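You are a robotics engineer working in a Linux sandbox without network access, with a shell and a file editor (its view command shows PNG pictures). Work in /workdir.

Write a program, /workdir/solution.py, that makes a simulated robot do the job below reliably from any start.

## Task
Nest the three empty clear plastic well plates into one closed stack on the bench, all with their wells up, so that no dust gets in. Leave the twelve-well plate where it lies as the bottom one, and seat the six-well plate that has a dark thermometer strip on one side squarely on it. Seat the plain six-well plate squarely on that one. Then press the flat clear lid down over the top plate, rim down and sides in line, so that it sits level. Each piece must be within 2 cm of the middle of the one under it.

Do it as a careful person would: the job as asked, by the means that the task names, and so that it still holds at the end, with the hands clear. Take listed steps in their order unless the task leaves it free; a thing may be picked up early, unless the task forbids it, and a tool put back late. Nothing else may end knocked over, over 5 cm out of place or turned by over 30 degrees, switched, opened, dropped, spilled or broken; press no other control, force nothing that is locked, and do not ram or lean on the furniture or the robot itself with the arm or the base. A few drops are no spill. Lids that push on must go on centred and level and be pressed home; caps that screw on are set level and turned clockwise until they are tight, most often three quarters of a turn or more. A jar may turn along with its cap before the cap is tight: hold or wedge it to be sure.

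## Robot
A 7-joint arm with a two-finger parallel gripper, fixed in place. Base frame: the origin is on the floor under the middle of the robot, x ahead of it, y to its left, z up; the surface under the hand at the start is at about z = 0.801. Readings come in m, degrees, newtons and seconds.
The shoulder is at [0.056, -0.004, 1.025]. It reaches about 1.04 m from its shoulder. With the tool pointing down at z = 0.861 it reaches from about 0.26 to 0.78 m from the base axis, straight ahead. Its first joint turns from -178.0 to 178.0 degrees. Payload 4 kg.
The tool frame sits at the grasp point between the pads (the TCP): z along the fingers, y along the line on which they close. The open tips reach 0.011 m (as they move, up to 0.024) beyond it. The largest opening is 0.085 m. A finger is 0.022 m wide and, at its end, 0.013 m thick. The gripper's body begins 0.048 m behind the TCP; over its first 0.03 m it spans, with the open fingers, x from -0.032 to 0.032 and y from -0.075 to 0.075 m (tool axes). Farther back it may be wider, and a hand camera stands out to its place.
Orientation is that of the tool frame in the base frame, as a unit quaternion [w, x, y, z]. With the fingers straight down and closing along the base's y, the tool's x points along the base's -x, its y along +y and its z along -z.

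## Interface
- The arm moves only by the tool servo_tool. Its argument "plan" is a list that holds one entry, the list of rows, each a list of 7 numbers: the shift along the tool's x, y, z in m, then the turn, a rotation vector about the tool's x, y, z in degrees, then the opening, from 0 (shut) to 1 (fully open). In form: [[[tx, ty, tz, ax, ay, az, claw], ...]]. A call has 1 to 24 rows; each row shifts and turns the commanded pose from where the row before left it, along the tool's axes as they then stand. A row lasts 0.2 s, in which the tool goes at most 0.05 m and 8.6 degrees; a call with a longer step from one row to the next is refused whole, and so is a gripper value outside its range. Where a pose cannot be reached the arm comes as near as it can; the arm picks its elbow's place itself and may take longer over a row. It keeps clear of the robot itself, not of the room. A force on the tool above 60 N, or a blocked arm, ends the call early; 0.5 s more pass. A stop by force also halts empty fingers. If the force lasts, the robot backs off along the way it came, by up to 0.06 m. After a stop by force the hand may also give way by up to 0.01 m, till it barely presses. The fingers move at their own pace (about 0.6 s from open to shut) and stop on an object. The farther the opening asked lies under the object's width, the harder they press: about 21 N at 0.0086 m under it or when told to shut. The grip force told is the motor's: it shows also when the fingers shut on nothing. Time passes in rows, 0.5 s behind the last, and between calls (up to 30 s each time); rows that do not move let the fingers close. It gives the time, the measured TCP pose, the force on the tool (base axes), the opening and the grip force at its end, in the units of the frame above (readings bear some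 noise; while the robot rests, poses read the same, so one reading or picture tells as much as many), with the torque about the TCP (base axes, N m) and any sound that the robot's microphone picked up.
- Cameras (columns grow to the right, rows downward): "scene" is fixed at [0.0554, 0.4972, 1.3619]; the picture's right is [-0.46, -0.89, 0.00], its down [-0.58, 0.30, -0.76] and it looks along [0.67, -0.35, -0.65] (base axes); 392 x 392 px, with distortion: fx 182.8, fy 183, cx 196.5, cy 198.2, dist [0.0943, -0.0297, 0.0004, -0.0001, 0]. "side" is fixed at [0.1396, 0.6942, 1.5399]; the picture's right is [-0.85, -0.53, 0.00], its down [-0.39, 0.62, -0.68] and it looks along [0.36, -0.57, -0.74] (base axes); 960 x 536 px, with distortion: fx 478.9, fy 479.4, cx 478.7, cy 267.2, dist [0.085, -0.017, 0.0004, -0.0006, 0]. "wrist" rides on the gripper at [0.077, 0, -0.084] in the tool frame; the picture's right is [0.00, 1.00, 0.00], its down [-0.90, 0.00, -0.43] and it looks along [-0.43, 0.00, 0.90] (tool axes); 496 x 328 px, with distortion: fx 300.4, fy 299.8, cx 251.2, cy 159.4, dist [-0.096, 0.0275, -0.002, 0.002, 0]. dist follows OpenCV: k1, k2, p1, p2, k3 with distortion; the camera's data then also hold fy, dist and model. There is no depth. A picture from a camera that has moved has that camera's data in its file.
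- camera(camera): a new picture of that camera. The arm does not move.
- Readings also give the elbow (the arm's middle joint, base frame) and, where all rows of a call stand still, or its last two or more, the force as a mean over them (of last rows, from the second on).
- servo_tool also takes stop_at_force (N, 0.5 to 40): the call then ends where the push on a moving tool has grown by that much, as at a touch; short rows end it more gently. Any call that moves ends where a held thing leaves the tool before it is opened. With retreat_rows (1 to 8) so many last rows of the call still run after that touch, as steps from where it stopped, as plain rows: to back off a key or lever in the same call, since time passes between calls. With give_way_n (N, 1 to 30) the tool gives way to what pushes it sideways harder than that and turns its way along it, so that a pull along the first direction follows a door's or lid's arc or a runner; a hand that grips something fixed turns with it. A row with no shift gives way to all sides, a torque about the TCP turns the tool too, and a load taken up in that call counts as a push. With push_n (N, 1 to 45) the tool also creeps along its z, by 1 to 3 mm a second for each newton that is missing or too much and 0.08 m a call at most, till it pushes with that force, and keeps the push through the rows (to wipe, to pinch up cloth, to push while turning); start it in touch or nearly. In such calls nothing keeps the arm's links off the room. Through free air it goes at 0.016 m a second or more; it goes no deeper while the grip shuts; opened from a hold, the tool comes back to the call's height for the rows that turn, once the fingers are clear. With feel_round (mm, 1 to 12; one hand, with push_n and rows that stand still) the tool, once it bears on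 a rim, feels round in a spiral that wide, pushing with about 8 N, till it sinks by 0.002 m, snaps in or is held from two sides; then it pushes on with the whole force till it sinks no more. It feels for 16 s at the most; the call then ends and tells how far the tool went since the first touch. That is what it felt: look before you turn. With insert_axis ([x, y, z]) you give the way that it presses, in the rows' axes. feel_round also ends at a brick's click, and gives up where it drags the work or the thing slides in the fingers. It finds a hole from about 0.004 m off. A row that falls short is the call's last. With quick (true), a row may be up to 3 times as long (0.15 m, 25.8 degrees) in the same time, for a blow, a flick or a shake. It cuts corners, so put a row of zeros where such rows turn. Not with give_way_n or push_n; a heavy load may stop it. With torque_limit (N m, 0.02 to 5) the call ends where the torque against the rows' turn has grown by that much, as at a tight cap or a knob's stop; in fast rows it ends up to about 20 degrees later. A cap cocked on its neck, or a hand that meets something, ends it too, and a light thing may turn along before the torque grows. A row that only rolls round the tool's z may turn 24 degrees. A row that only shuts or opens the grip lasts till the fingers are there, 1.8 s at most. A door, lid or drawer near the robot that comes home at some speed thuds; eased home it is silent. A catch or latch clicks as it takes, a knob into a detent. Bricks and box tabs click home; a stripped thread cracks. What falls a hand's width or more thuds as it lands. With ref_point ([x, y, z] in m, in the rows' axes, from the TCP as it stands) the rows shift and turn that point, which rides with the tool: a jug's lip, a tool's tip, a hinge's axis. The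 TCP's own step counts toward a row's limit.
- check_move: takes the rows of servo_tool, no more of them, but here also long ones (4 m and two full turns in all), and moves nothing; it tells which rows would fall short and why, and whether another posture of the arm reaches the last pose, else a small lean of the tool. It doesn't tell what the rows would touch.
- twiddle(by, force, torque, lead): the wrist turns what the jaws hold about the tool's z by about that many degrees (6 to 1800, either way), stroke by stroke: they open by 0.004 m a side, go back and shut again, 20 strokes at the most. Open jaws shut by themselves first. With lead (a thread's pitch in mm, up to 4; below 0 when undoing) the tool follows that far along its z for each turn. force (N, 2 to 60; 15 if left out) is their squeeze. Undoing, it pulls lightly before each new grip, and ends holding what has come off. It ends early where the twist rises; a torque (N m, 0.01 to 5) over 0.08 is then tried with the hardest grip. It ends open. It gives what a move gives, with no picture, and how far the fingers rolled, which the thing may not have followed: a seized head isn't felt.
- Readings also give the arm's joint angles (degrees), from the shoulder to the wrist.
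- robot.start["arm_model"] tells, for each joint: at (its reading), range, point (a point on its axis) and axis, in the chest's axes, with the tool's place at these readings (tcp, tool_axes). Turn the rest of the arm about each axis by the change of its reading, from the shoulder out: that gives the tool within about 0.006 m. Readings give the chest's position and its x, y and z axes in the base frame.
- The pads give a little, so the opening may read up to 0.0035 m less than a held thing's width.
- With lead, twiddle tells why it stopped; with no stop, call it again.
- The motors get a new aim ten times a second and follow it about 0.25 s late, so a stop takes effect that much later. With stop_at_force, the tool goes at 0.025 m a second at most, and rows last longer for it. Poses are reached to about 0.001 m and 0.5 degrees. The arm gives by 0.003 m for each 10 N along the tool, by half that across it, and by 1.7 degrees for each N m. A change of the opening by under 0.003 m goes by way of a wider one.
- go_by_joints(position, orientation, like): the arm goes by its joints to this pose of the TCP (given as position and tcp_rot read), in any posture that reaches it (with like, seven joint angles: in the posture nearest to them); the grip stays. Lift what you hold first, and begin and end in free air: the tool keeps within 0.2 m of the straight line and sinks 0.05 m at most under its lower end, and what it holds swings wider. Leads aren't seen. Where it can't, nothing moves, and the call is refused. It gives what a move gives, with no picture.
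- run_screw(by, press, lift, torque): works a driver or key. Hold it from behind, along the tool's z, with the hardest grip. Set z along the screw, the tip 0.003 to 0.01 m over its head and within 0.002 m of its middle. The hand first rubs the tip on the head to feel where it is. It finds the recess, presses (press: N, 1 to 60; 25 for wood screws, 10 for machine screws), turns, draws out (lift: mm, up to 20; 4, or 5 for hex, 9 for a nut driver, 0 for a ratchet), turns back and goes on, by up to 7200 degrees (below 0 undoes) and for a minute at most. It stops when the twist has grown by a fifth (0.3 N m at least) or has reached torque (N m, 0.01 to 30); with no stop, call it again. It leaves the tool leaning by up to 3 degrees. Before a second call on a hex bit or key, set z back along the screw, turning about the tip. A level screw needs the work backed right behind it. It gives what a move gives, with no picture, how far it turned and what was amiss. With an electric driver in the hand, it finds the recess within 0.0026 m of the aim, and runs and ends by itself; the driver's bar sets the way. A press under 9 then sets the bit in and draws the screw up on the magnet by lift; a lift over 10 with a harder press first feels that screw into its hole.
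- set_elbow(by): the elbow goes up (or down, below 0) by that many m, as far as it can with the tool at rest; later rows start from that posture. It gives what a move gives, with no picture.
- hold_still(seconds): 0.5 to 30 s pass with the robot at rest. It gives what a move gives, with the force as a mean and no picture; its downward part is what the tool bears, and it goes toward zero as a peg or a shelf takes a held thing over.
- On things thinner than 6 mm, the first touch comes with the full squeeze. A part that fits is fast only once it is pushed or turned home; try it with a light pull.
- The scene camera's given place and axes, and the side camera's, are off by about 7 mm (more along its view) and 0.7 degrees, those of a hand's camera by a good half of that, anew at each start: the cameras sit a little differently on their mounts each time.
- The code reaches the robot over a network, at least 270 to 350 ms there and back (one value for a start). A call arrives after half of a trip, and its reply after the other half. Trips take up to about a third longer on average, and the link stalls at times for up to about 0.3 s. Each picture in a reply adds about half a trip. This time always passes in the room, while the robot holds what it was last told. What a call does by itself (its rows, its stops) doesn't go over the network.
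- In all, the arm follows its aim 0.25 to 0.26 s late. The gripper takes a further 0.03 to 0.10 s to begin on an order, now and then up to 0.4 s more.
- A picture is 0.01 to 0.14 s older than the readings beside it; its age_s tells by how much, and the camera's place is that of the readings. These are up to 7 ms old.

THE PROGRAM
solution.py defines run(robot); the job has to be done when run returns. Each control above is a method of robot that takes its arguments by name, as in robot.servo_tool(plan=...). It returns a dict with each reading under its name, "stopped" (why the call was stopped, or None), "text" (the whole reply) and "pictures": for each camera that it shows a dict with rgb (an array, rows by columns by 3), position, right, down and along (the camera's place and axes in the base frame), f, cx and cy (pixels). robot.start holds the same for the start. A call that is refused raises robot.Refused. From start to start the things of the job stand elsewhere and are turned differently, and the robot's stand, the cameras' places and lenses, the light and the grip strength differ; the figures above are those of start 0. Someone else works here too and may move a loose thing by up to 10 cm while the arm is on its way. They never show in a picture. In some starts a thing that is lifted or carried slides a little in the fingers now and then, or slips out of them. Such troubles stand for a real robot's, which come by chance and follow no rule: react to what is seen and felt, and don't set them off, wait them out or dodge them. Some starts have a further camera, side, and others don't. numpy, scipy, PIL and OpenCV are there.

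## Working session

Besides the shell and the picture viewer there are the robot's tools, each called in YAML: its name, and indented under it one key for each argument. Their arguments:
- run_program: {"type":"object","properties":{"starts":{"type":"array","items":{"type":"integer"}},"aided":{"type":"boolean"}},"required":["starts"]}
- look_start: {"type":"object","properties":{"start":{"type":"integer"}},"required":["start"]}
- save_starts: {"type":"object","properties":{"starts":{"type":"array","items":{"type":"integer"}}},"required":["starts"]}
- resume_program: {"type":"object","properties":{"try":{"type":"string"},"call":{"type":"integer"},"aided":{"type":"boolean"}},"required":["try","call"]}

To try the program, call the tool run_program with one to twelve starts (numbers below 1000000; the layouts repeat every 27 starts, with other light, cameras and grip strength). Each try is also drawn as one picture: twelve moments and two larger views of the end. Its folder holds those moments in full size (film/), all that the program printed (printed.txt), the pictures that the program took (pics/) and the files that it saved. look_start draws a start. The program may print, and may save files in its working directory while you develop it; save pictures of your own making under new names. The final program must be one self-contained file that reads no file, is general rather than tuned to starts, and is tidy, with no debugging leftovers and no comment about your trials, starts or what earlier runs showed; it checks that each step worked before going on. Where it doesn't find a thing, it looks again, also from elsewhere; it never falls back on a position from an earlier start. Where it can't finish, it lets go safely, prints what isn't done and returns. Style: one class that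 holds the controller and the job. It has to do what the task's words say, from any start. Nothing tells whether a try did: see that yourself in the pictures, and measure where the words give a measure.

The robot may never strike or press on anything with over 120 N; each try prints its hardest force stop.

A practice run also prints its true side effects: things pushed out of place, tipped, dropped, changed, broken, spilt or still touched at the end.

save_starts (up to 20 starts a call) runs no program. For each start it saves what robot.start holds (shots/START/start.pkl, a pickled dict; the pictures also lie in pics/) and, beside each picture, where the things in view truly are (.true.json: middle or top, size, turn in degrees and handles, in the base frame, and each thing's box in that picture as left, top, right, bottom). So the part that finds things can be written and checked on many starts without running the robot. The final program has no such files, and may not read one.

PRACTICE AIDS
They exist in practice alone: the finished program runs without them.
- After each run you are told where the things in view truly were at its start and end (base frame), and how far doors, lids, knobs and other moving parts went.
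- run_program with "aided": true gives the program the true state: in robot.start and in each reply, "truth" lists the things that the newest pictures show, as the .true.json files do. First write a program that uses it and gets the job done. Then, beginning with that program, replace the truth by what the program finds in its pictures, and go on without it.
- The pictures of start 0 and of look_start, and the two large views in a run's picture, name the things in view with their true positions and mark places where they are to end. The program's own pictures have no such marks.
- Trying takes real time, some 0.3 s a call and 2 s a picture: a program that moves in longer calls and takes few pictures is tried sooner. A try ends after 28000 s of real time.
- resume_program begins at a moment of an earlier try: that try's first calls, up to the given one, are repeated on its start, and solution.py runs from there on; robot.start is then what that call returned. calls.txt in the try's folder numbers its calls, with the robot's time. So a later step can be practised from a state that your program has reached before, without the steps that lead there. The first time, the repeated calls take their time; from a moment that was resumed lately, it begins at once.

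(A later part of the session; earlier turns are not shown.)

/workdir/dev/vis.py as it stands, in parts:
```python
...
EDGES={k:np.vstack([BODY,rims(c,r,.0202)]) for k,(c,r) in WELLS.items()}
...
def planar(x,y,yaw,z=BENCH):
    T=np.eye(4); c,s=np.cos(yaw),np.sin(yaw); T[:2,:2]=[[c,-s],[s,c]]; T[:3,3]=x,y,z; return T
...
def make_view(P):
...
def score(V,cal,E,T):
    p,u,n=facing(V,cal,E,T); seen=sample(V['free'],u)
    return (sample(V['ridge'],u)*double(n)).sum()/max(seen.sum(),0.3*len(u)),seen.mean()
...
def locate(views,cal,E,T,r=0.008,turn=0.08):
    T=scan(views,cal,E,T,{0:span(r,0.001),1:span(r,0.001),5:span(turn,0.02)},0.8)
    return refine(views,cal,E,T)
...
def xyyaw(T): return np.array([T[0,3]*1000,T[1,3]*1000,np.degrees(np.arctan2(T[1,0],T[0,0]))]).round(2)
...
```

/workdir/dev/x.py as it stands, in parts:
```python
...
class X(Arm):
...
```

resume_program:
  try: "009_start12"
  call: 81
  aided: true

```text
start 12: the program ran to its end; ended at 194 s after 45 calls; force stops 0; side effects: plate lid is still touched; picture: runs/014_start12/film.png
truly, at the start (base frame, m): six-well plate with thermometer strip middle [0.295, 0.455, 0.81], turned 36.0 degrees; twelve-well plate middle [0.319, 0.161, 0.81], turned -119.0 degrees; six-well plate middle [0.589, 0.13, 0.81], turned -35.0 degrees; well plate lid middle [0.476, -0.008, 0.805], turned 28.0 degrees; feed button middle [0.533, 0.284, 0.834], slid to -0.0 (shut 0.0, open 0.004); reset button middle [0.56, 0.258, 0.834], slid to -0.0 (shut 0.0, open 0.004); apply button middle [0.507, 0.311, 0.834], slid to -0.0 (shut 0.0, open 0.004); labeller power switch middle [0.586, 0.231, 0.839], turned to 60.0 degrees (shut 0.0, open 60.0); printer cover middle [0.608, 0.485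, 1.012], turned to -0.0 degrees (shut 0.0, open 165.0)
truly, at the end (base frame, m): six-well plate with thermometer strip middle [0.298, 0.421, 0.81], turned 15.0 degrees; twelve-well plate middle [0.309, 0.166, 0.81], turned -119.0 degrees; six-well plate middle [0.295, 0.417, 0.83], turned 15.0 degrees; well plate lid middle [0.296, 0.416, 0.842], turned 15.0 degrees; apply button middle [0.507, 0.311, 0.834], slid to -0.0 (shut 0.0, open 0.004); feed button middle [0.533, 0.284, 0.834], slid to -0.0 (shut 0.0, open 0.004); print head lever middle [0.465, 0.595, 0.994], turned to -0.0 degrees (shut 0.0, open 85.0); reset button middle [0.56, 0.258, 0.834], slid to -0.0 (shut 0.0, open 0.004); print head middle [0.525, 0.643, 0.961], slid to -0.0 (shut 0.0, open 0.01); labeller power switch middle [0.586, 0.231, 0.839], turned to 60.0 degrees (shut 0.0, open 60.0); printer cover middle [0.608, 0.485, 1.012], turned to -0.0 degrees (shut 0.0, open 165.0); liner rewind knob middle [0.639, 0.528, 0.916], turned to 0.0 degrees (shut 0.0, open 360.0); ribbon take-up knob middle [0.538, 0.626, 1.053], turned to 0.0 degrees (shut 0.0, open 360.0); ribbon supply knob middle [0.605, 0.562, 1.054], turned to 0.0 degrees (shut 0.0, open 360.0); applicator swing arm middle [0.484, 0.756, 1.045], turned to -0.0 degrees (shut 0.0, open 104.0); label reel middle [0.694, 0.494, 1.012], turned -45.0 degrees
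truly, parts that move: feed button slides from 0 (shut) to 4 (open) mm: -0 at the start, -0 to -0 on the way, -0 at the end; reset button slides from 0 (shut) to 4 (open) mm: -0 at the start, -0 to -0 on the way, -0 at the end; apply button slides from 0 (shut) to 4 (open) mm: -0 at the start, -0 to -0 on the way, -0 at the end; labeller power switch turns from 0 (shut) to 60 (open) degrees: 60 at the start, 60 to 60 on the way, 60 at the end; printer cover turns from 0 (shut) to 165 (open) degrees: -0 at the start, -0 to -0 on the way, -0 at the end; print head lever turns from 0 (shut) to 85 (open) degrees: -0 at the start, -0 to -0 on the way, -0 at the end; liner rewind knob turns from 0 (shut) to 360 (open) degrees: 0 at the start, 0 to 0 on the way, 0 at the end; print head slides from 0 (shut) to 10 (open) mm: -0 at the start, -0 to -0 on the way, -0 at the end
 -0.03] w 85.7 g 0.4 
down           loc [ 1.6 -0.3 16.9] rot [ 0.4 -0.2  0.2] F [1.  1.2 8.7] M [ 0.27  0.02 -0.03] w 85.8 g 0.5 
down           loc [ 1.6 -0.3 16.8] rot [ 0.4 -0.2  0.2] F [ 0.3  1.1 10.9] M [ 0.34  0.01 -0.02] w 85.8 g 0.2 
down           loc [ 1.6 -0.4 16.8] rot [ 0.4 -0.2  0.2] F [ 0.4  1.1 10.8] M [ 0.3   0.04 -0.02] w 85.8 g 0.3 
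down           loc [ 1.6 -0.4 16.7] rot [ 0.4 -0.2  0.2] F [-0.4  1.5 14.8] M [ 0.38 -0.01 -0.03] w 85.8 g 0.5 
down           loc [ 1.5 -0.8 16.8] rot [ 0.5 -0.2  0.2] F [-1.   1.4 17.6] M [ 0.43  0.05 -0.03] w 85.8 g 0.3 
down           loc [ 1.5 -0.8 16.7] rot [ 0.7 -0.2  0.3] F [-1.   1.4 17.2] M [ 0.47  0.08 -0.05] w 85.8 g 0.5 
down           loc [ 1.6 -0.7 16.7] rot [ 0.5 -0.2  0.3] F [-0.5 -0.  19.4] M [ 0.5   0.1  -0.01] w 85.8 g 1.6 
down           loc [ 1.6 -0.7 16.6] rot [ 0.5 -0.2  0.3] F [-1.  -0.2 21.9] M [0.48 0.1  0.  ] w 85.8 g 0.9 
down           loc [ 1.7 -0.5 15. ] rot [-0.4 -0.3  0.2] F [-2.1  2.7 22.8] M [ 0.1  -0.01 -0.03] w 85.8 g 0.7 
up             loc [ 0.2 -1.9 86.9] rot [-0.1  0.   0.3] F [ 0.1 -0.1  0.4] M [-0.   -0.02  0.  ] w 85.8 g 0.9 
   truth L [0.476, -0.01, 0.877] 28.0 tilt 0 [0.872, 0.882]
in hand [ 1.    0.17 15.42] [ 0.19  0.28 -0.29] (np.float64(0.6755840157215577), np.float32(0.7609375))
goal [ 0.92 -0.12 35.72]
settled 5      loc [ 0.5 -0.3 37.9] rot [-0.  -0.3  0.2] F [ 0.   0.2 -0.2] M [0.02 0.   0.03] w 85.8 g 0.2 
   truth L [0.297, 0.417, 0.846] 15.0 tilt 0 [0.841, 0.851]
[[0.9664823831138446, -0.25673294126501095, 0.0, 0.2965795840036558], [0.25673294126501095, 0.9664823831138447, 0.0, 0.4169991735469255], [0.0, 0.0, 1.0, 0.818], [0.0, 0.0, 0.0, 1.0]] [[-0.9999759438310998, -0.00499926413614482, -0.004808234311786466, 0.0009972538378865137], [-0.004983440193910373, 0.9999821461499414, -0.0032973785329329067, 0.00017457015990091085], [0.004824632932535018, -0.003273337662506892, -0.9999830039443736, 0.015415021242054183], [0.0, 0.0, 0.0, 1.0]]
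touch          loc [ 0.2 -0.5 36.6] rot [ 0.1 -0.2  0.2] F [ 0.1 -0.1  0.7] M [ 0.01  0.04 -0.02] w 85.8 g 0.8 STOP row 4: the force on the tool changed by
   truth L [0.296, 0.416, 0.845] 15.0 tilt 0 [0.84, 0.85]
push           loc [ 0.5 -0.6 33.2] rot [ 0.2 -0.1  0.2] F [ 0.4 -0.3  3. ] M [0.14 0.17 0.01] w 85.8 g 0.6 
   truth L [0.296, 0.416, 0.842] 15.0 tilt 3 [0.834, 0.85]
{'name': 'six-well plate', 'centre': [0.295, 0.417, 0.83], 'size': [0.128, 0.085, 0.02], 'yaw': 15.0, 'tilt': 2, 'foot_top_z': [0.818, 0.842]}
```

```bash
cd /workdir; cut -c1-170 runs/014_start12/printed.txt | head -20; ls runs/014_start12 runs/014_start12/film runs/014_start12/pics; tail -12 runs/014_start12/calls.txt
```

```text
look 6 [296.58 417.    14.88] [0.39 1.  ]
look L [475.35  -8.1   27.65] [0.58 1.  ]
settled 5      loc [-0.1 -0.4 21.6] rot [0.  0.  0.2] F [0.2 0.  0.3] M [-0.01 -0.03  0.  ] w 85.0 g 0.0 
down           loc [ 1.7 -0.3 17.2] rot [ 0.3 -0.1  0.2] F [0.4 0.6 5.5] M [ 0.22 -0.01  0.01] w 85.7 g 0.0 
down           loc [ 1.7 -0.3 16.9] rot [ 0.3 -0.1  0.2] F [-0.1  0.6  6.7] M [ 0.26  0.01 -0.03] w 85.7 g 0.4 
down           loc [ 1.6 -0.3 16.9] rot [ 0.4 -0.2  0.2] F [1.  1.2 8.7] M [ 0.27  0.02 -0.03] w 85.8 g 0.5 
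down           loc [ 1.6 -0.3 16.8] rot [ 0.4 -0.2  0.2] F [ 0.3  1.1 10.9] M [ 0.34  0.01 -0.02] w 85.8 g 0.2 
down           loc [ 1.6 -0.4 16.8] rot [ 0.4 -0.2  0.2] F [ 0.4  1.1 10.8] M [ 0.3   0.04 -0.02] w 85.8 g 0.3 
down           loc [ 1.6 -0.4 16.7] rot [ 0.4 -0.2  0.2] F [-0.4  1.5 14.8] M [ 0.38 -0.01 -0.03] w 85.8 g 0.5 
down           loc [ 1.5 -0.8 16.8] rot [ 0.5 -0.2  0.2] F [-1.   1.4 17.6] M [ 0.43  0.05 -0.03] w 85.8 g 0.3 
down           loc [ 1.5 -0.8 16.7] rot [ 0.7 -0.2  0.3] F [-1.   1.4 17.2] M [ 0.47  0.08 -0.05] w 85.8 g 0.5 
down           loc [ 1.6 -0.7 16.7] rot [ 0.5 -0.2  0.3] F [-0.5 -0.  19.4] M [ 0.5   0.1  -0.01] w 85.8 g 1.6 
down           loc [ 1.6 -0.7 16.6] rot [ 0.5 -0.2  0.3] F [-1.  -0.2 21.9] M [0.48 0.1  0.  ] w 85.8 g 0.9 
down           loc [ 1.7 -0.5 15. ] rot [-0.4 -0.3  0.2] F [-2.1  2.7 22.8] M [ 0.1  -0.01 -0.03] w 85.8 g 0.7 
up             loc [ 0.2 -1.9 86.9] rot [-0.1  0.   0.3] F [ 0.1 -0.1  0.4] M [-0.   -0.02  0.  ] w 85.8 g 0.9 
   truth L [0.476, -0.01, 0.877] 28.0 tilt 0 [0.872, 0.882]
in hand [ 1.    0.17 15.42] [ 0.19  0.28 -0.29] (np.float64(0.6755840157215577), np.float32(0.7609375))
goal [ 0.92 -0.12 35.72]
settled 5      loc [ 0.5 -0.3 37.9] rot [-0.  -0.3  0.2] F [ 0.   0.2 -0.2] M [0.02 0.   0.03] w 85.8 g 0.2 
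   truth L [0.297, 0.417, 0.846] 15.0 tilt 0 [0.841, 0.851]
runs/014_start12:
000_6.pkl
001_v.pkl
002_L.pkl
003_L.pkl
004_v.pkl
005_v.pkl
006_v.pkl
007_v.pkl
calls.txt
film
film.png
pics
printed.txt
solution.py
state.pkl

runs/014_start12/film:
00_0s.png
01_21s.png
02_33s.png
03_50s.png
04_67s.png
05_78s.png
06_96s.png
07_108s.png
08_128s.png
09_152s.png
10_170s.png
11_194s.png

runs/014_start12/pics:
105_wrist.json
105_wrist.png
109_wrist.json
109_wrist.png
112_wrist.json
112_wrist.png
121_wrist.json
121_wrist.png
138_wrist.json
138_wrist.png
150_wrist.json
150_wrist.png
153_wrist.json
153_wrist.png
155_wrist.json
155_wrist.png
115 179.8 s servo_tool
116 181.3 s servo_tool
117 182.8 s servo_tool
118 184.2 s servo_tool
119 185.7 s servo_tool
120 187.3 s servo_tool
121 188.7 s servo_tool
122 189.1 s camera
123 191.0 s servo_tool
124 191.3 s camera
125 193.5 s servo_tool
126 193.9 s camera
```

View /workdir/runs/014_start12/film.png

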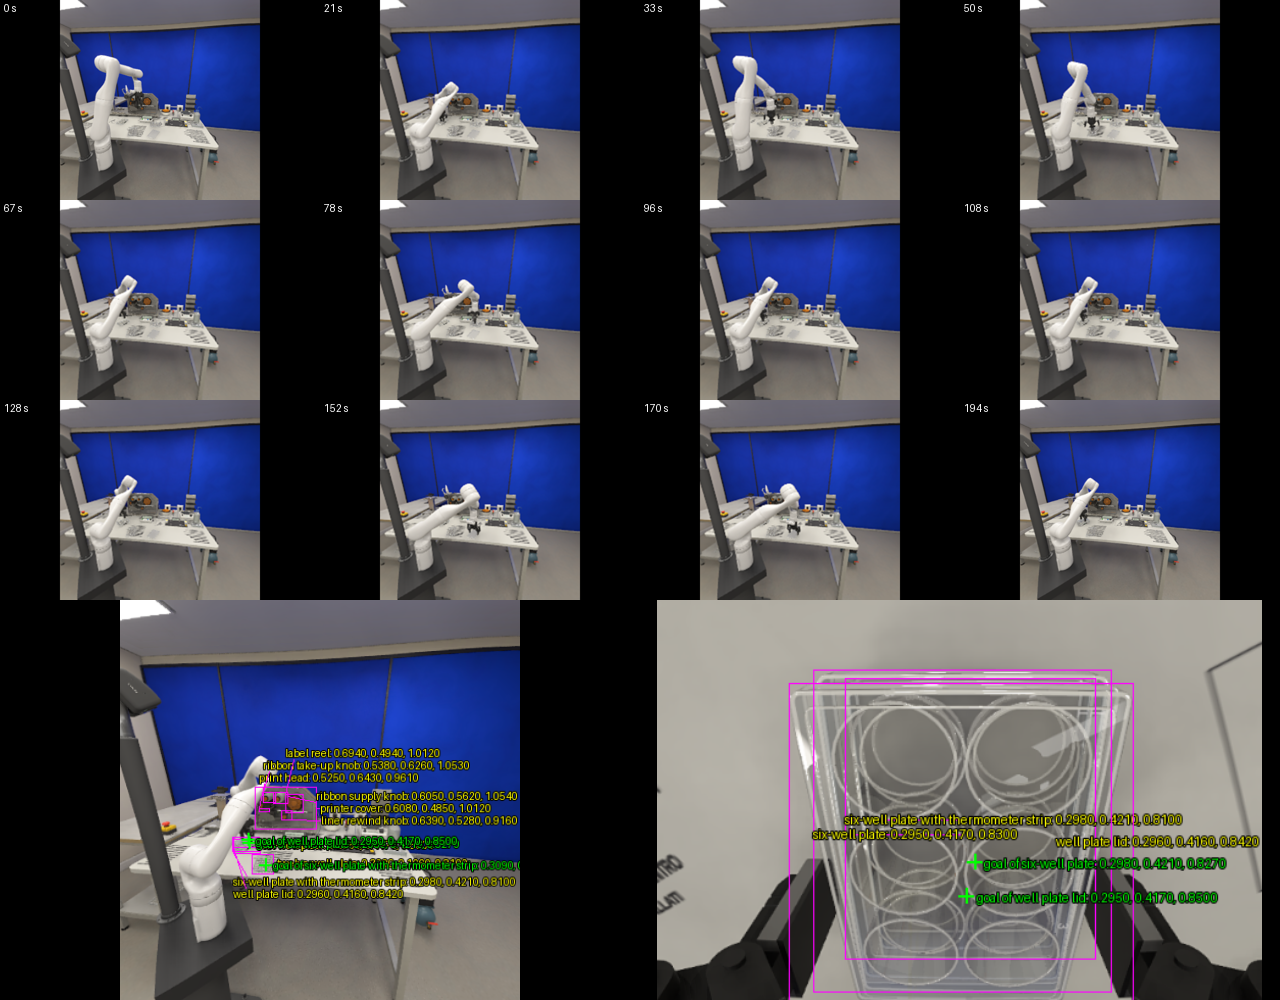

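```bash
cd /workdir; cat > dev/t2.py <<'EOF'
import pickle,glob,sys
exec(open('dev/base.py').read()); exec(open('dev/vis.py').read()); exec(open('dev/x.py').read())
for f in sorted(glob.glob('runs/009_start12/01*.pkl'))+sorted(glob.glob('runs/014_start12/00*.pkl')):
    P=pickle.load(open(f,'rb')); print(f,[(k,t['centre'],t['yaw'],t.get('tilt'),t['foot_top_z']) for k,t in P['truth'].items() if k in('T','6')])
P=pickle.load(open('runs/014_start12/000_6.pkl','rb')); V=make_view(P); E=EDGES['six']
cv2.imwrite('v/a.png',cv2.resize(P['rgb'][...,::-1],None,fx=2.5,fy=2.5,interpolation=cv2.INTER_CUBIC))
for z in np.arange(0.798,0.824,0.001):
    T=locate([V],X.cal,E,planar(.297,.418,np.radians(15),z)); print(round(z,3),xyyaw(T),np.array(score(V,X.cal,E,T)))
EOF
python3 dev/t2.py
```

```text
runs/009_start12/010_v.pkl [('T', [0.295, 0.418, 0.81], 15.0, 0, [0.8, 0.821]), ('6', [0.294, 0.419, 0.83], 15.0, 0, [0.82, 0.84])]
runs/009_start12/011_v.pkl [('T', [0.296, 0.418, 0.81], 15.0, 0, [0.8, 0.82]), ('6', [0.296, 0.418, 0.829], 15.0, 1, [0.818, 0.84])]
runs/009_start12/012_v.pkl [('T', [0.296, 0.419, 0.81], 15.0, 0, [0.8, 0.82]), ('6', [0.296, 0.419, 0.828], 15.0, 0, [0.818, 0.838])]
runs/009_start12/013_v.pkl [('T', [0.297, 0.417, 0.81], 15.0, 0, [0.8, 0.82]), ('6', [0.297, 0.418, 0.828], 15.0, 0, [0.818, 0.838])]
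runs/014_start12/000_6.pkl [('T', [0.298, 0.42, 0.81], 15.0, 0, [0.8, 0.82]), ('6', [0.295, 0.417, 0.83], 15.0, 2, [0.818, 0.842])]
runs/014_start12/001_v.pkl [('T', [0.298, 0.42, 0.81], 15.0, 0, [0.8, 0.82]), ('6', [0.295, 0.417, 0.83], 15.0, 2, [0.818, 0.842])]
runs/014_start12/002_L.pkl [('T', [0.298, 0.42, 0.81], 15.0, 0, [0.8, 0.82]), ('6', [0.295, 0.417, 0.83], 15.0, 2, [0.818, 0.842])]
runs/014_start12/003_L.pkl [('T', [0.298, 0.42, 0.81], 15.0, 0, [0.8, 0.82]), ('6', [0.295, 0.417, 0.83], 15.0, 2, [0.818, 0.842])]
runs/014_start12/004_v.pkl [('T', [0.298, 0.42, 0.81], 15.0, 0, [0.8, 0.82]), ('6', [0.295, 0.417, 0.83], 15.0, 2, [0.818, 0.842])]
runs/014_start12/005_v.pkl [('T', [0.298, 0.42, 0.81], 15.0, 0, [0.8, 0.82]), ('6', [0.295, 0.417, 0.83], 15.0, 2, [0.818, 0.842])]
runs/014_start12/006_v.pkl [('T', [0.298, 0.42, 0.81], 15.0, 0, [0.8, 0.82]), ('6', [0.295, 0.417, 0.83], 15.0, 2, [0.818, 0.842])]
runs/014_start12/007_v.pkl [('T', [0.298, 0.421, 0.81], 15.0, 0, [0.8, 0.82]), ('6', [0.295, 0.417, 0.83], 15.0, 2, [0.818, 0.842])]
0.798 [298.69 420.31  14.84] [0.37 1.  ]
0.799 [298.5  420.4   15.04] [0.52 1.  ]
0.8 [298.18 420.36  15.05] [0.61 1.  ]
0.801 [297.85 420.32  15.05] [0.57 1.  ]
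0.802 [297.32 420.28  14.89] [0.45 1.  ]
0.803 [295.72 419.77  14.47] [0.38 1.  ]
0.804 [295.19 420.47  14.87] [0.36 1.  ]
0.805 [295.   420.81  15.08] [0.37 1.  ]
0.806 [293.04 417.49  15.07] [0.35 1.  ]
0.807 [292.96 416.85  14.85] [0.37 1.  ]
0.808 [292.1  416.59  15.11] [0.31 1.  ]
0.809 [292.73 416.67  15.18] [0.32 1.  ]
0.81 [294.67 419.69  15.39] [0.31 1.  ]
0.811 [294.62 419.47  15.37] [0.3 1. ]
0.812 [297.9  415.43  14.85] [0.32 1.  ]
0.813 [296.64 419.3   15.33] [0.37 1.  ]
0.814 [297.32 415.99  14.72] [0.35 1.  ]
0.815 [295.22 415.74  15.02] [0.38 1.  ]
0.816 [295.06 415.84  14.87] [0.38 1.  ]
0.817 [296.82 416.68  14.83] [0.38 1.  ]
0.818 [296.58 417.    14.88] [0.39 1.  ]
0.819 [294.83 416.67  14.83] [0.49 1.  ]
0.82 [294.44 416.7   15.1 ] [0.62 1.  ]
0.821 [294.23 416.53  15.18] [0.68 1.  ]
0.822 [293.97 416.29  15.19] [0.61 1.  ]
0.823 [293.4  415.99  15.17] [0.5 1. ]
```

View /workdir/v/a.png

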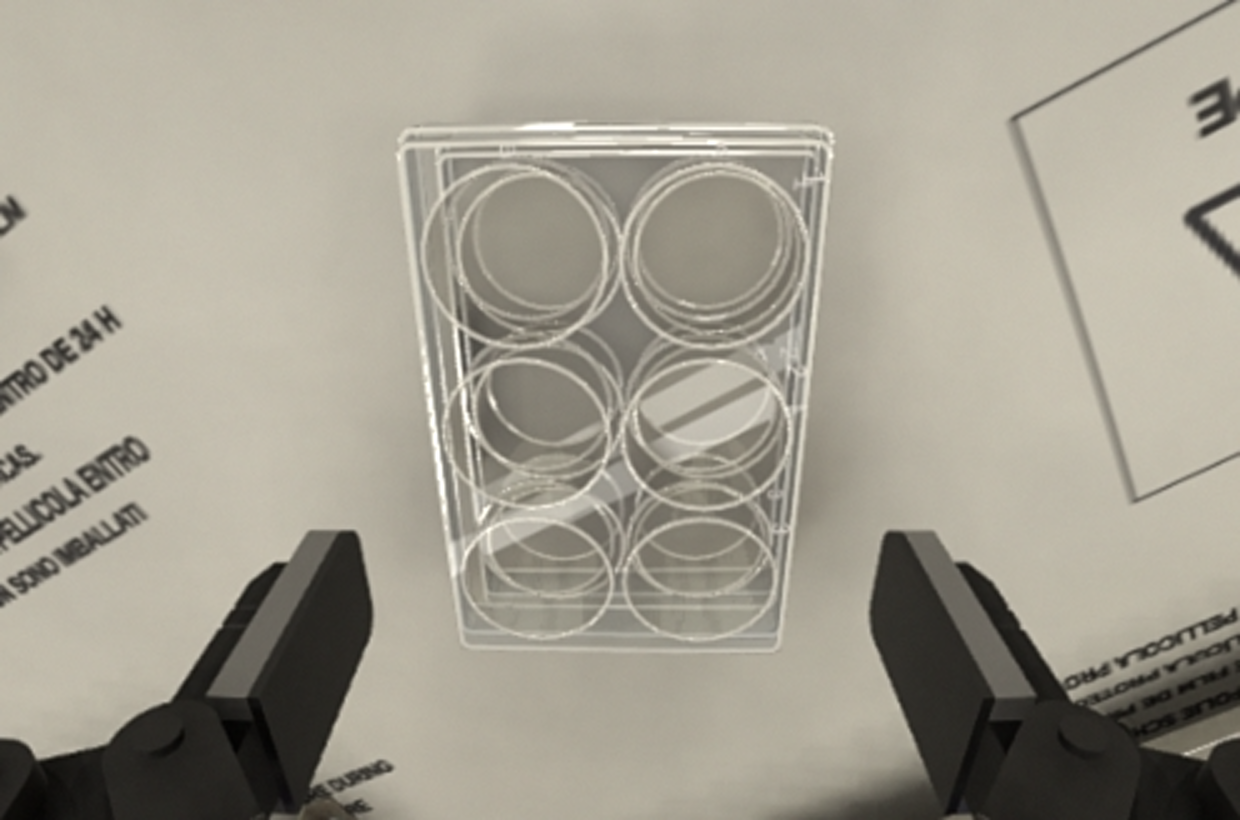

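```bash
cd /workdir; cat > dev/t3.py <<'EOF'
import pickle,json,glob,numpy as np
N={'six-well plate with thermometer strip':'T','twelve-well plate':'12','six-well plate':'6','well plate lid':'L'}
for s in range(0,27):
    S=pickle.load(open(f'shots/{s}/start.pkl','rb')); th={}
    for f in glob.glob(f'shots/{s}/pics/*.true.json'):
        d=json.load(open(f)); d=d if isinstance(d,list) else d.get('things',d)
        for x in d: th[N.get(x['name'],x['name'])]=x
    am=S['arm_model']; J=am['joints'] if 'joints' in am else am
    if s==0: print(am)
    sh=np.array(J[1]['point'])+S['chest position']
    out='%2d sh %s '%(s,sh.round(2))
    for k in ('12','T','6','L'):
        if k in th:
            d=np.array(th[k]['centre'][:2])-sh[:2]; az=np.degrees(np.arctan2(d[1],d[0]))
            out+=' %s r%.2f az%4.0f ry%4.0f |'%(k,np.hypot(*d),az,(th[k]['yaw']-az+90)%180-90)
        else: out+=' %s ?'%k
    print(out)
EOF
python3 dev/t3.py
```

```text
{'at': [-43.2, 46.0, -84.77, 85.51, 45.77, 89.35, 140.04], 'range': [[-175.0, 175.0], [-126.0, 126.0], [-175.0, 175.0], [2.0, 145.0], [-175.0, 175.0], [-117.0, 117.0], [-175.0, 175.0]], 'point': [[0.06, 0.0, -0.1284], [0.0563, -0.0039, 0.0], [0.1623, -0.1122, 0.1462], [0.2698, -0.2123, 0.2969], [0.4267, -0.075, 0.2991], [0.5078, -0.0069, 0.298], [0.5078, -0.0068, 0.1305]], 'axis': [[0.0, 0.0, 1.0], [0.6845, 0.729, 0.0], [-0.5243, 0.4924, -0.6947], [-0.4419, 0.54, 0.7163], [-0.7666, -0.642, 0.011], [-0.642, 0.7667, -0.0003], [-0.0005, 0.0, 1.0]], 'slides': [False, False, False, False, False, False, False], 'tcp': [0.5079, -0.0068, -0.0115], 'tool_axes': [[-1.0, 0.0003, -0.0005], [0.0003, 1.0, 0.0], [0.0005, 0.0, -1.0]]}Traceback (most recent call last):
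  File "/workdir/dev/t3.py", line 10, in <module>
    sh=np.array(J[1]['point'])+S['chest position']
                ~^^^
KeyError: 1
```

```bash
cd /workdir; sed -i "s/J\[1\]\['point'\]/J['point'][1]/; s/if s==0: print(am)/pass/" dev/t3.py; python3 dev/t3.py
```

```text
 0 sh [ 0.06 -0.    1.02]  12 r0.49 az  28 ry -59 | T r0.62 az  54 ry  38 | 6 r0.62 az  16 ry  35 | L r0.60 az -12 ry  47 |
 1 sh [ 0.06 -0.01  1.02]  12 r0.28 az  59 ry -52 | T r0.55 az  47 ry -66 | 6 r0.57 az  14 ry -72 | L r0.42 az  -1 ry -87 |
 2 sh [ 0.06 -0.    1.02]  12 r0.44 az  11 ry  -2 | T r0.66 az  51 ry  68 | 6 r0.62 az  13 ry  33 | L r0.65 az -15 ry  86 |
 3 sh [ 0.06 -0.01  1.02]  12 r0.51 az  16 ry -31 | T r0.66 az  44 ry -17 | 6 r0.67 az   9 ry  45 | L r0.70 az -12 ry -19 |
 4 sh [ 0.06 -0.01  1.02]  12 r0.43 az   8 ry -57 | T r0.60 az  47 ry  71 | 6 r0.62 az   9 ry  44 | L r0.64 az -14 ry  19 |
 5 sh [ 0.06 -0.01  1.02]  12 r0.37 az   0 ry -65 | T r0.53 az  54 ry   7 | 6 r0.58 az   9 ry  64 | L r0.61 az -14 ry -55 |
 6 sh [ 0.06 -0.    1.02]  12 r0.53 az  14 ry -61 | T r0.69 az  43 ry  18 | 6 r0.69 az  14 ry  51 | L r0.69 az  -6 ry -31 |
 7 sh [ 0.06 -0.    1.02]  12 r0.41 az  45 ry -39 | T r0.64 az  48 ry  44 | 6 r0.68 az  13 ry  15 | L r0.49 az  14 ry -78 |
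 8 sh [ 0.06 -0.    1.02]  12 r0.43 az  59 ry  78 | T r0.70 az  49 ry -72 | 6 r0.68 az  17 ry  16 | L r0.72 az  -6 ry  32 |
 9 sh [ 0.06 -0.01  1.02]  12 r0.36 az  15 ry -53 | T r0.65 az  50 ry  88 | 6 r0.52 az  35 ry -81 | L r0.58 az -13 ry  -9 |
10 sh [ 0.06 -0.    1.02]  12 r0.37 az  39 ry -90 | T r0.63 az  57 ry  86 | 6 r0.64 az  18 ry  49 | L r0.66 az -12 ry  21 |
11 sh [ 0.06 -0.    1.02]  12 r0.40 az  28 ry   1 | T r0.57 az  40 ry -82 | 6 r0.57 az  10 ry -48 | L r0.40 az   1 ry  61 |
12 sh [ 0.06 -0.01  1.02]  12 r0.31 az  33 ry  28 | T r0.52 az  63 ry -27 | 6 r0.55 az  14 ry -49 | L r0.42 az  -0 ry  28 |
13 sh [ 0.06 -0.    1.02]  12 r0.33 az  50 ry   8 | T r0.60 az  60 ry -47 | 6 r0.64 az  18 ry  49 | L r0.65 az  -8 ry -84 |
14 sh [ 0.06 -0.01  1.02]  12 r0.44 az  54 ry   8 | T r0.60 az  52 ry  62 | 6 r0.64 az  17 ry  73 | L r0.76 az  -8 ry  73 |
15 sh [ 0.06 -0.    1.02]  12 r0.36 az  34 ry  -2 | T r0.60 az  64 ry -13 | 6 r0.59 az  22 ry -23 | L r0.56 az -12 ry -85 |
16 sh [ 0.06 -0.01  1.02]  12 r0.33 az  15 ry  68 | T r0.59 az  49 ry -78 | 6 r0.59 az  11 ry  16 | L r0.60 az  -8 ry  12 |
17 sh [ 0.06 -0.01  1.02]  12 r0.42 az  26 ry -86 | T r0.60 az  41 ry -34 | 6 r0.66 az  11 ry -27 | L r0.56 az  -0 ry  -7 |
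18 sh [ 0.06 -0.    1.02]  12 r0.43 az  14 ry -56 | T r0.57 az  46 ry  28 | 6 r0.59 az  16 ry  17 | L r0.62 az  -5 ry  -7 |
19 sh [ 0.06 -0.    1.02]  12 r0.48 az  14 ry -54 | T r0.60 az  44 ry -65 | 6 r0.64 az  14 ry  38 | L r0.61 az  -7 ry  52 |
20 sh [ 0.06 -0.01  1.02]  12 r0.31 az  -9 ry -65 | T r0.55 az  -6 ry   9 | 6 r0.66 az -31 ry -52 | L r0.74 az -62 ry  66 |
21 sh [ 0.06 -0.    1.02]  12 r0.38 az  23 ry  29 | T r0.65 az  49 ry  27 | 6 r0.71 az  13 ry -49 | L r0.71 az  -9 ry -28 |
22 sh [ 0.06 -0.    1.02]  12 r0.53 az  10 ry   1 | T r0.51 az  46 ry  53 | 6 r0.67 az  16 ry -56 | L r0.69 az  -9 ry  58 |
23 sh [ 0.06 -0.    1.02]  12 r0.33 az  28 ry  88 | T r0.55 az  56 ry  56 | 6 r0.62 az  12 ry -64 | L r0.68 az -17 ry  84 |
24 sh [ 0.06 -0.    1.02]  12 r0.38 az  18 ry  15 | T r0.57 az  67 ry  59 | 6 r0.60 az  19 ry  60 | L r0.66 az -13 ry -86 |
25 sh [ 0.06 -0.01  1.02]  12 r0.36 az  26 ry -84 | T r0.53 az  49 ry -74 | 6 r0.63 az  15 ry  26 | L r0.63 az -15 ry  44 |
26 sh [ 0.06 -0.01  1.02]  12 r0.47 az   2 ry  58 | T r0.61 az  45 ry -35 | 6 r0.61 az  12 ry -36 | L r0.64 az  -7 ry   3 |
```

```bash
cd /workdir; cat dev/mont.py; python3 dev/mont.py m 3 1 shots/{0,1,3,8,14,20,21,22,26}/pics/000_wrist.png; python3 dev/mont.py m2 2 0.8 shots/{8,14,20,21}/pics/000_side.png; ls v | head -50
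```

```text
import sys,cv2,numpy as np,glob
# mont.py out cols scale files...
out,cols,sc=sys.argv[1],int(sys.argv[2]),float(sys.argv[3]); fs=sys.argv[4:]
ims=[]
for f in fs:
    im=cv2.imread(f); im=cv2.resize(im,None,fx=sc,fy=sc,interpolation=cv2.INTER_CUBIC if sc>1 else cv2.INTER_AREA)
    cv2.putText(im,'/'.join(f.split('/')[-3:])[-34:],(3,14),0,0.45,(0,0,255),1); ims.append(im)
h=max(i.shape[0] for i in ims); w=max(i.shape[1] for i in ims)
rows=(len(ims)+cols-1)//cols; M=np.zeros((rows*h,cols*w,3),np.uint8)
for k,im in enumerate(ims): M[k//cols*h:k//cols*h+im.shape[0],k%cols*w:k%cols*w+im.shape[1]]=im
cv2.imwrite(out,M)
a.png
b.png
c.png
f0.png
f1.png
f10.png
f11.png
f12.png
f13.png
f14.png
f15.png
f16.png
f17.png
f18.png
f19.png
f2.png
f20.png
f21.png
f22.png
f3.png
f4.png
f5.png
f6.png
f7.png
f8.png
f9.png
g12_0.png
g12_1.png
g12_2.png
g12_3.png
g12_4.png
g12_5.png
g6_0.png
g6_1.png
g6_2.png
g6_3.png
g6_4.png
g6_5.png
gL_0.png
gL_1.png
gL_2.png
gL_3.png
gL_4.png
gL_5.png
gT_0.png
gT_1.png
gT_2.png
gT_3.png
gT_4.pngTraceback (most recent call last):
  File "/workdir/dev/mont.py", line 11, in <module>
    cv2.imwrite(out,M)
    ~~~~~~~~~~~^^^^^^^
cv2.error: OpenCV(4.12.0) /io/opencv/modules/imgcodecs/src/loadsave.cpp:1051: error: (-2:Unspecified error) could not find a writer for the specified extension in function 'imwrite_'

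Traceback (most recent call last):
  File "/workdir/dev/mont.py", line 11, in <module>
    cv2.imwrite(out,M)
    ~~~~~~~~~~~^^^^^^^
cv2.error: OpenCV(4.12.0) /io/opencv/modules/imgcodecs/src/loadsave.cpp:1051: error: (-2:Unspecified error) could not find a writer for the specified extension in function 'imwrite_'
```

```bash
cd /workdir; rm v/*; python3 dev/mont.py v/m.png 3 1 shots/{0,1,3,8,14,20,21,22,26}/pics/000_wrist.png; python3 dev/mont.py v/m2.png 2 0.8 shots/{8,14,20,21}/pics/000_side.png
```

```text
(no output)
```

View /workdir/v/m.png

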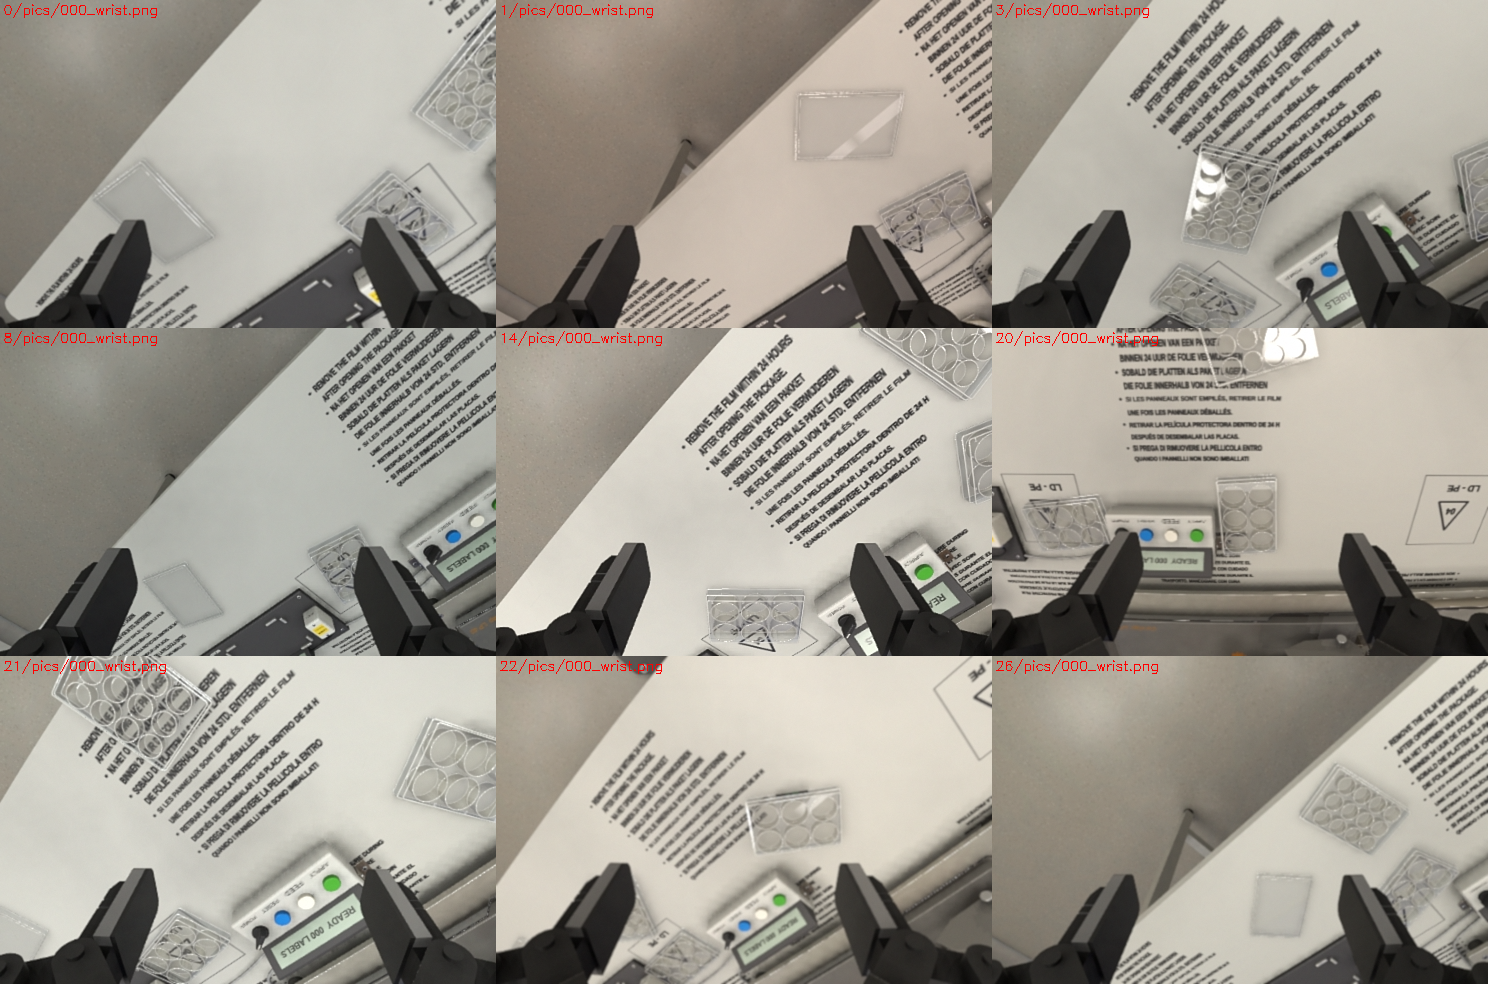

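View /workdir/v/m2.png

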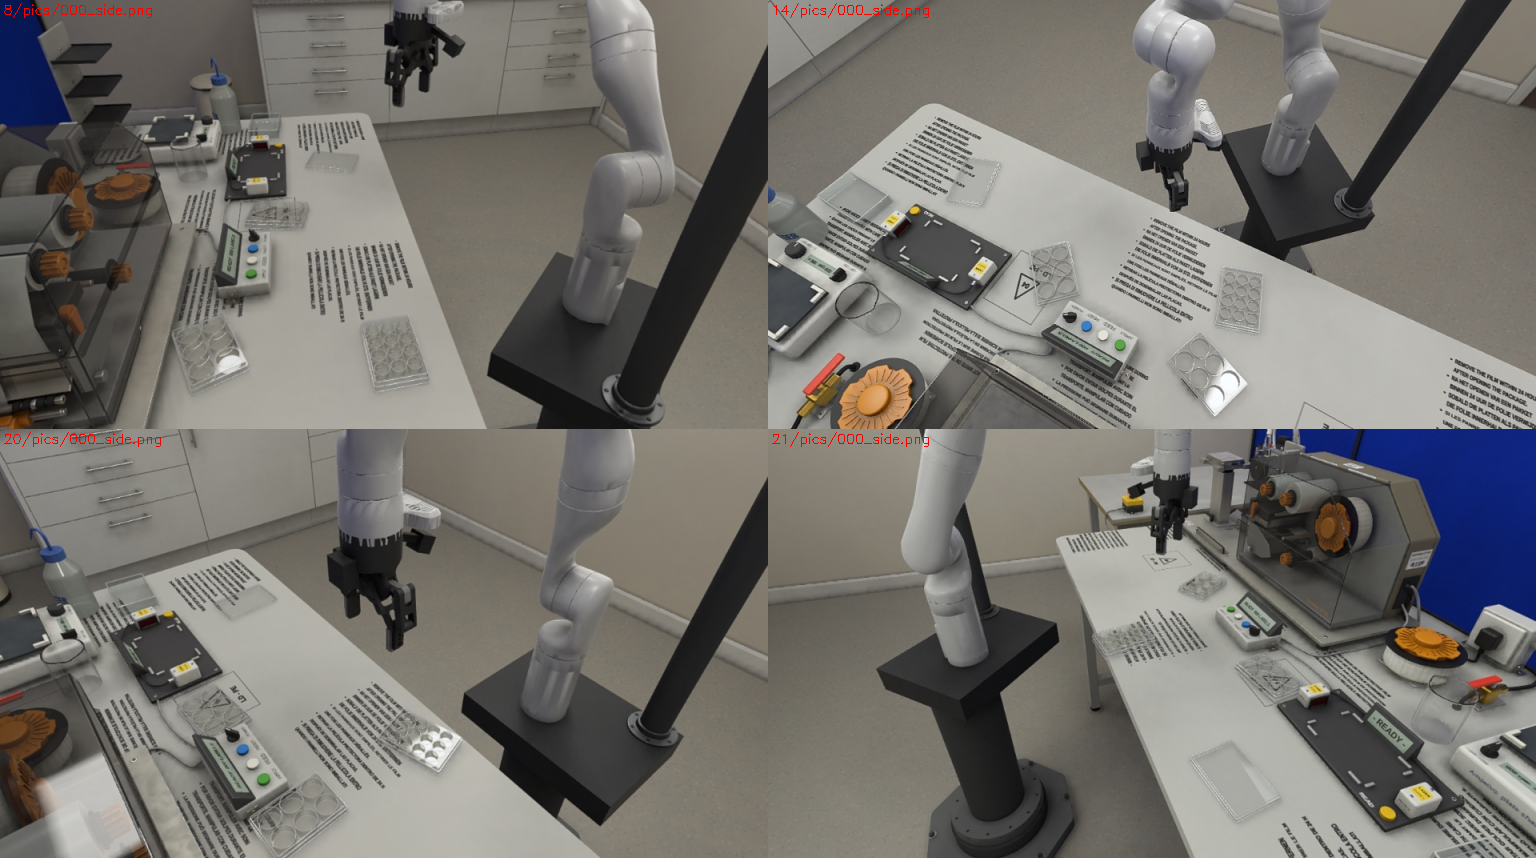

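```bash
cd /workdir; cat > dev/t4.py <<'EOF'
import pickle,json,glob,numpy as np
N={'six-well plate with thermometer strip':'T','twelve-well plate':'12','six-well plate':'6','well plate lid':'L'}
for s in range(0,27):
    S=pickle.load(open(f'shots/{s}/start.pkl','rb')); th={}
    for f in glob.glob(f'shots/{s}/pics/*.true.json'):
        d=json.load(open(f)); d=d if isinstance(d,list) else d.get('things',d)
        for x in d: th[N.get(x['name'],x['name'])]=x
    sh=np.array(S['arm_model']['point'][1])[:2]
    f=np.array(th['feed button']['centre'][:2]); u=np.array(th['apply button']['centre'][:2])-th['reset button']['centre'][:2]; u/=np.linalg.norm(u); n=np.array([u[1],-u[0]])
    c=json.load(open(f'shots/{s}/pics/000_scene.json'))['position']
    out='%2d feed n %.3f u %.2f cover %.3f cam %s J %s z %.2f'%(s,(f-sh)@n,(f-sh)@u,(np.array(th['printer cover']['handles'][0][:2])-f)@n if 'printer cover' in th else 0,np.round(c,2),np.round(S['joint angles']).astype(int),S['position'][2])
    for k in ('12','T','6','L'):
        d=np.array(th[k]['centre'][:2])-f; out+=' %s(%.2f %.2f %.3f)'%(k,d@n,d@u,th[k]['foot_top_z'][0])
    print(out)
print(S['text'][:900])
EOF
python3 dev/t4.py
```

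```text
 0 feed n 0.592 u -0.08 cover 0.000 cam [0.06 0.5  1.36] J [-43  46 -85  86  46  89 140] z 1.01 12(-0.13 -0.06 0.800) T(0.02 0.19 0.800) 6(-0.05 -0.22 0.800) L(-0.26 -0.42 0.800)Traceback (most recent call last):
  File "/workdir/dev/t4.py", line 9, in <module>
    f=np.array(th['feed button']['centre'][:2]); u=np.array(th['apply button']['centre'][:2])-th['reset button']['centre'][:2]; u/=np.linalg.norm(u); n=np.array([u[1],-u[0]])
               ~~^^^^^^^^^^^^^^^
KeyError: 'feed button'
```

```bash
cd /workdir; sed -i "s/^    f=np.array(th\['feed/    if not all(k in th for k in ('feed button','apply button','reset button')): continue\n&/" dev/t4.py; python3 dev/t4.py
```

```text
 0 feed n 0.592 u -0.08 cover 0.000 cam [0.06 0.5  1.36] J [-43  46 -85  86  46  89 140] z 1.01 12(-0.13 -0.06 0.800) T(0.02 0.19 0.800) 6(-0.05 -0.22 0.800) L(-0.26 -0.42 0.800)
 2 feed n 0.585 u -0.13 cover 0.156 cam [ 0.06 -0.64  1.52] J [ 52  15   0  83   0  82 128] z 1.08 12(-0.22 -0.12 0.800) T(0.07 0.20 0.800) 6(-0.06 -0.20 0.800) L(-0.27 -0.43 0.800)
 3 feed n 0.590 u -0.18 cover 0.155 cam [ 0.06 -0.49  1.37] J [-10  20 -42  95  14  71 144] z 1.01 12(-0.14 -0.07 0.800) T(0.07 0.17 0.800) 6(-0.05 -0.21 0.800) L(-0.20 -0.41 0.800)
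 6 feed n 0.641 u -0.18 cover 0.000 cam [0.22 0.65 1.52] J [-23  29 -52  88  23  74 148] z 1.01 12(-0.19 -0.09 0.800) T(0.04 0.15 0.800) 6(-0.05 -0.17 0.800) L(-0.21 -0.36 0.800)
 7 feed n 0.641 u -0.18 cover 0.000 cam [ 0.22 -0.49  1.37] J [-22  16 -57  86  14  86 146] z 1.10 12(-0.23 0.18 0.800) T(-0.00 0.22 0.800) 6(-0.06 -0.18 0.800) L(-0.22 -0.07 0.800)
10 feed n 0.641 u -0.13 cover 0.000 cam [ 0.05 -0.65  1.52] J [-38  24 -63  90  22  80 153] z 1.05 12(-0.27 0.09 0.800) T(-0.02 0.26 0.800) 6(-0.07 -0.16 0.800) L(-0.28 -0.42 0.800)
11 feed n 0.541 u -0.18 cover 0.155 cam [0.22 0.5  1.52] J [-27  24 -65  87  22  83 141] z 1.07 12(-0.16 0.06 0.800) T(0.02 0.13 0.800) 6(-0.07 -0.14 0.800) L(-0.25 -0.10 0.800)
12 feed n 0.540 u -0.13 cover 0.155 cam [ 0.05 -0.64  1.37] J [-19  14 -54  88  12  84 144] z 1.09 12(-0.24 0.06 0.800) T(-0.05 0.29 0.800) 6(-0.07 -0.15 0.800) L(-0.25 -0.17 0.800)
13 feed n 0.586 u -0.13 cover 0.155 cam [ 0.06 -0.49  1.36] J [ 34  14  -4  80   1  87 142] z 1.11 12(-0.26 0.16 0.800) T(-0.01 0.28 0.800) 6(-0.01 -0.17 0.800) L(-0.19 -0.39 0.800)
14 feed n 0.640 u -0.13 cover 0.000 cam [ 0.05 -0.65  1.52] J [ -3  20 -38  95  13  70 142] z 1.01 12(-0.21 0.20 0.800) T(-0.04 0.20 0.800) 6(-0.07 -0.17 0.800) L(-0.18 -0.47 0.800)
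15 feed n 0.585 u -0.08 cover 0.155 cam [ 0.4  -0.64  1.36] J [ 55  16  -2  92   0  72 123] z 1.03 12(-0.23 0.01 0.800) T(-0.02 0.27 0.800) 6(-0.04 -0.16 0.800) L(-0.28 -0.39 0.800)
17 feed n 0.588 u -0.18 cover 0.155 cam [ 0.05 -0.64  1.52] J [ 22  27 -18  73   8  81 141] z 1.05 12(-0.19 0.04 0.800) T(0.01 0.14 0.800) 6(-0.04 -0.19 0.800) L(-0.20 -0.22 0.800)
18 feed n 0.584 u -0.13 cover 0.155 cam [0.4  0.5  1.36] J [ 64  13  -2  88   0  78 114] z 1.06 12(-0.21 -0.09 0.800) T(-0.02 0.13 0.800) 6(-0.07 -0.16 0.800) L(-0.18 -0.35 0.800)
19 feed n 0.586 u -0.18 cover 0.155 cam [ 0.22 -0.64  1.36] J [ 40  19   0  74   0  87 140] z 1.10 12(-0.17 -0.07 0.800) T(0.02 0.17 0.800) 6(-0.03 -0.15 0.800) L(-0.21 -0.30 0.800)
20 feed n 0.568 u -0.17 cover 0.155 cam [0.05 0.64 1.52] J [   5   12   20   83   -4   86 -165] z 1.10 12(-0.26 0.12 0.800) T(-0.02 0.11 0.800) 6(0.00 -0.17 0.800) L(-0.22 -0.48 0.800)
21 feed n 0.638 u -0.18 cover 0.156 cam [ 0.05 -0.65  1.52] J [ 22  27 -16  77   7  76 142] z 1.02 12(-0.28 0.03 0.800) T(0.01 0.22 0.800) 6(-0.03 -0.20 0.800) L(-0.22 -0.40 0.800)
22 feed n 0.585 u -0.13 cover 0.156 cam [ 0.05 -0.64  1.52] J [ 46  10  -4  86   1  84 130] z 1.09 12(-0.15 -0.18 0.800) T(-0.07 0.14 0.800) 6(-0.00 -0.20 0.800) L(-0.18 -0.43 0.800)
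23 feed n 0.538 u -0.13 cover 0.155 cam [ 0.05 -0.64  1.36] J [ 18  22 -21  80   8  80 141] z 1.05 12(-0.22 0.03 0.800) T(0.01 0.23 0.800) 6(-0.02 -0.20 0.800) L(-0.22 -0.47 0.800)
24 feed n 0.585 u -0.08 cover 0.155 cam [ 0.4  -0.49  1.36] J [ 54  19  -1  84   0  77 125] z 1.04 12(-0.25 -0.09 0.800) T(-0.05 0.29 0.800) 6(-0.04 -0.19 0.800) L(-0.23 -0.48 0.800)
25 feed n 0.589 u -0.13 cover 0.156 cam [ 0.22 -0.5   1.36] J [  5  30 -33  80  16  75 142] z 1.00 12(-0.25 0.01 0.800) T(-0.06 0.17 0.800) 6(-0.04 -0.18 0.800) L(-0.27 -0.42 0.800)
time: 0.0
position: [0.4366, -0.1435, 1.0876]
tcp_rot: [0.0, 0.0, 1.0, 0.0]
wrist_force: [0.4, 0.9, 0.2]
moment: [0.01, 0.0, -0.04]
gripper_width: 0.0852
gripper_force: 0.0
joint angles: [-1.9, 12.7, 24.7, 85.2, -5.3, 83.2, -153.3]
elbow: [0.156, -0.0088, 1.4351]
chest position: [0.0001, 0.0001, 1.0249]
chest axes: [[1.0, 0.0004, 0.0], [-0.0004, 1.0, 0.0], [0.0, 0.0, 1.0]]
```

look_start:
  start: 18

```text
time: 0.0
position: [0.2286, 0.3658, 1.0626]
tcp_rot: [0.0, 0.0, 1.0, 0.0]
wrist_force: [0.1, 0.3, 0.3]
moment: [0.0, -0.01, -0.03]
gripper_width: 0.0853
gripper_force: 0.0
joint angles: [63.6, 13.1, -1.9, 88.4, 0.4, 78.5, 114.5]
elbow: [0.1067, 0.0849, 1.4337]
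chest position: [-0.0001, -0.0001, 1.0248]
chest axes: [[1.0, 0.0, 0.0], [0.0, 1.0, 0.0], [0.0, 0.0, 1.0]]
pictures: runs/015_start18/pics/000_scene.png, runs/015_start18/pics/000_wrist.png, runs/015_start18/pics/000_side.png
```

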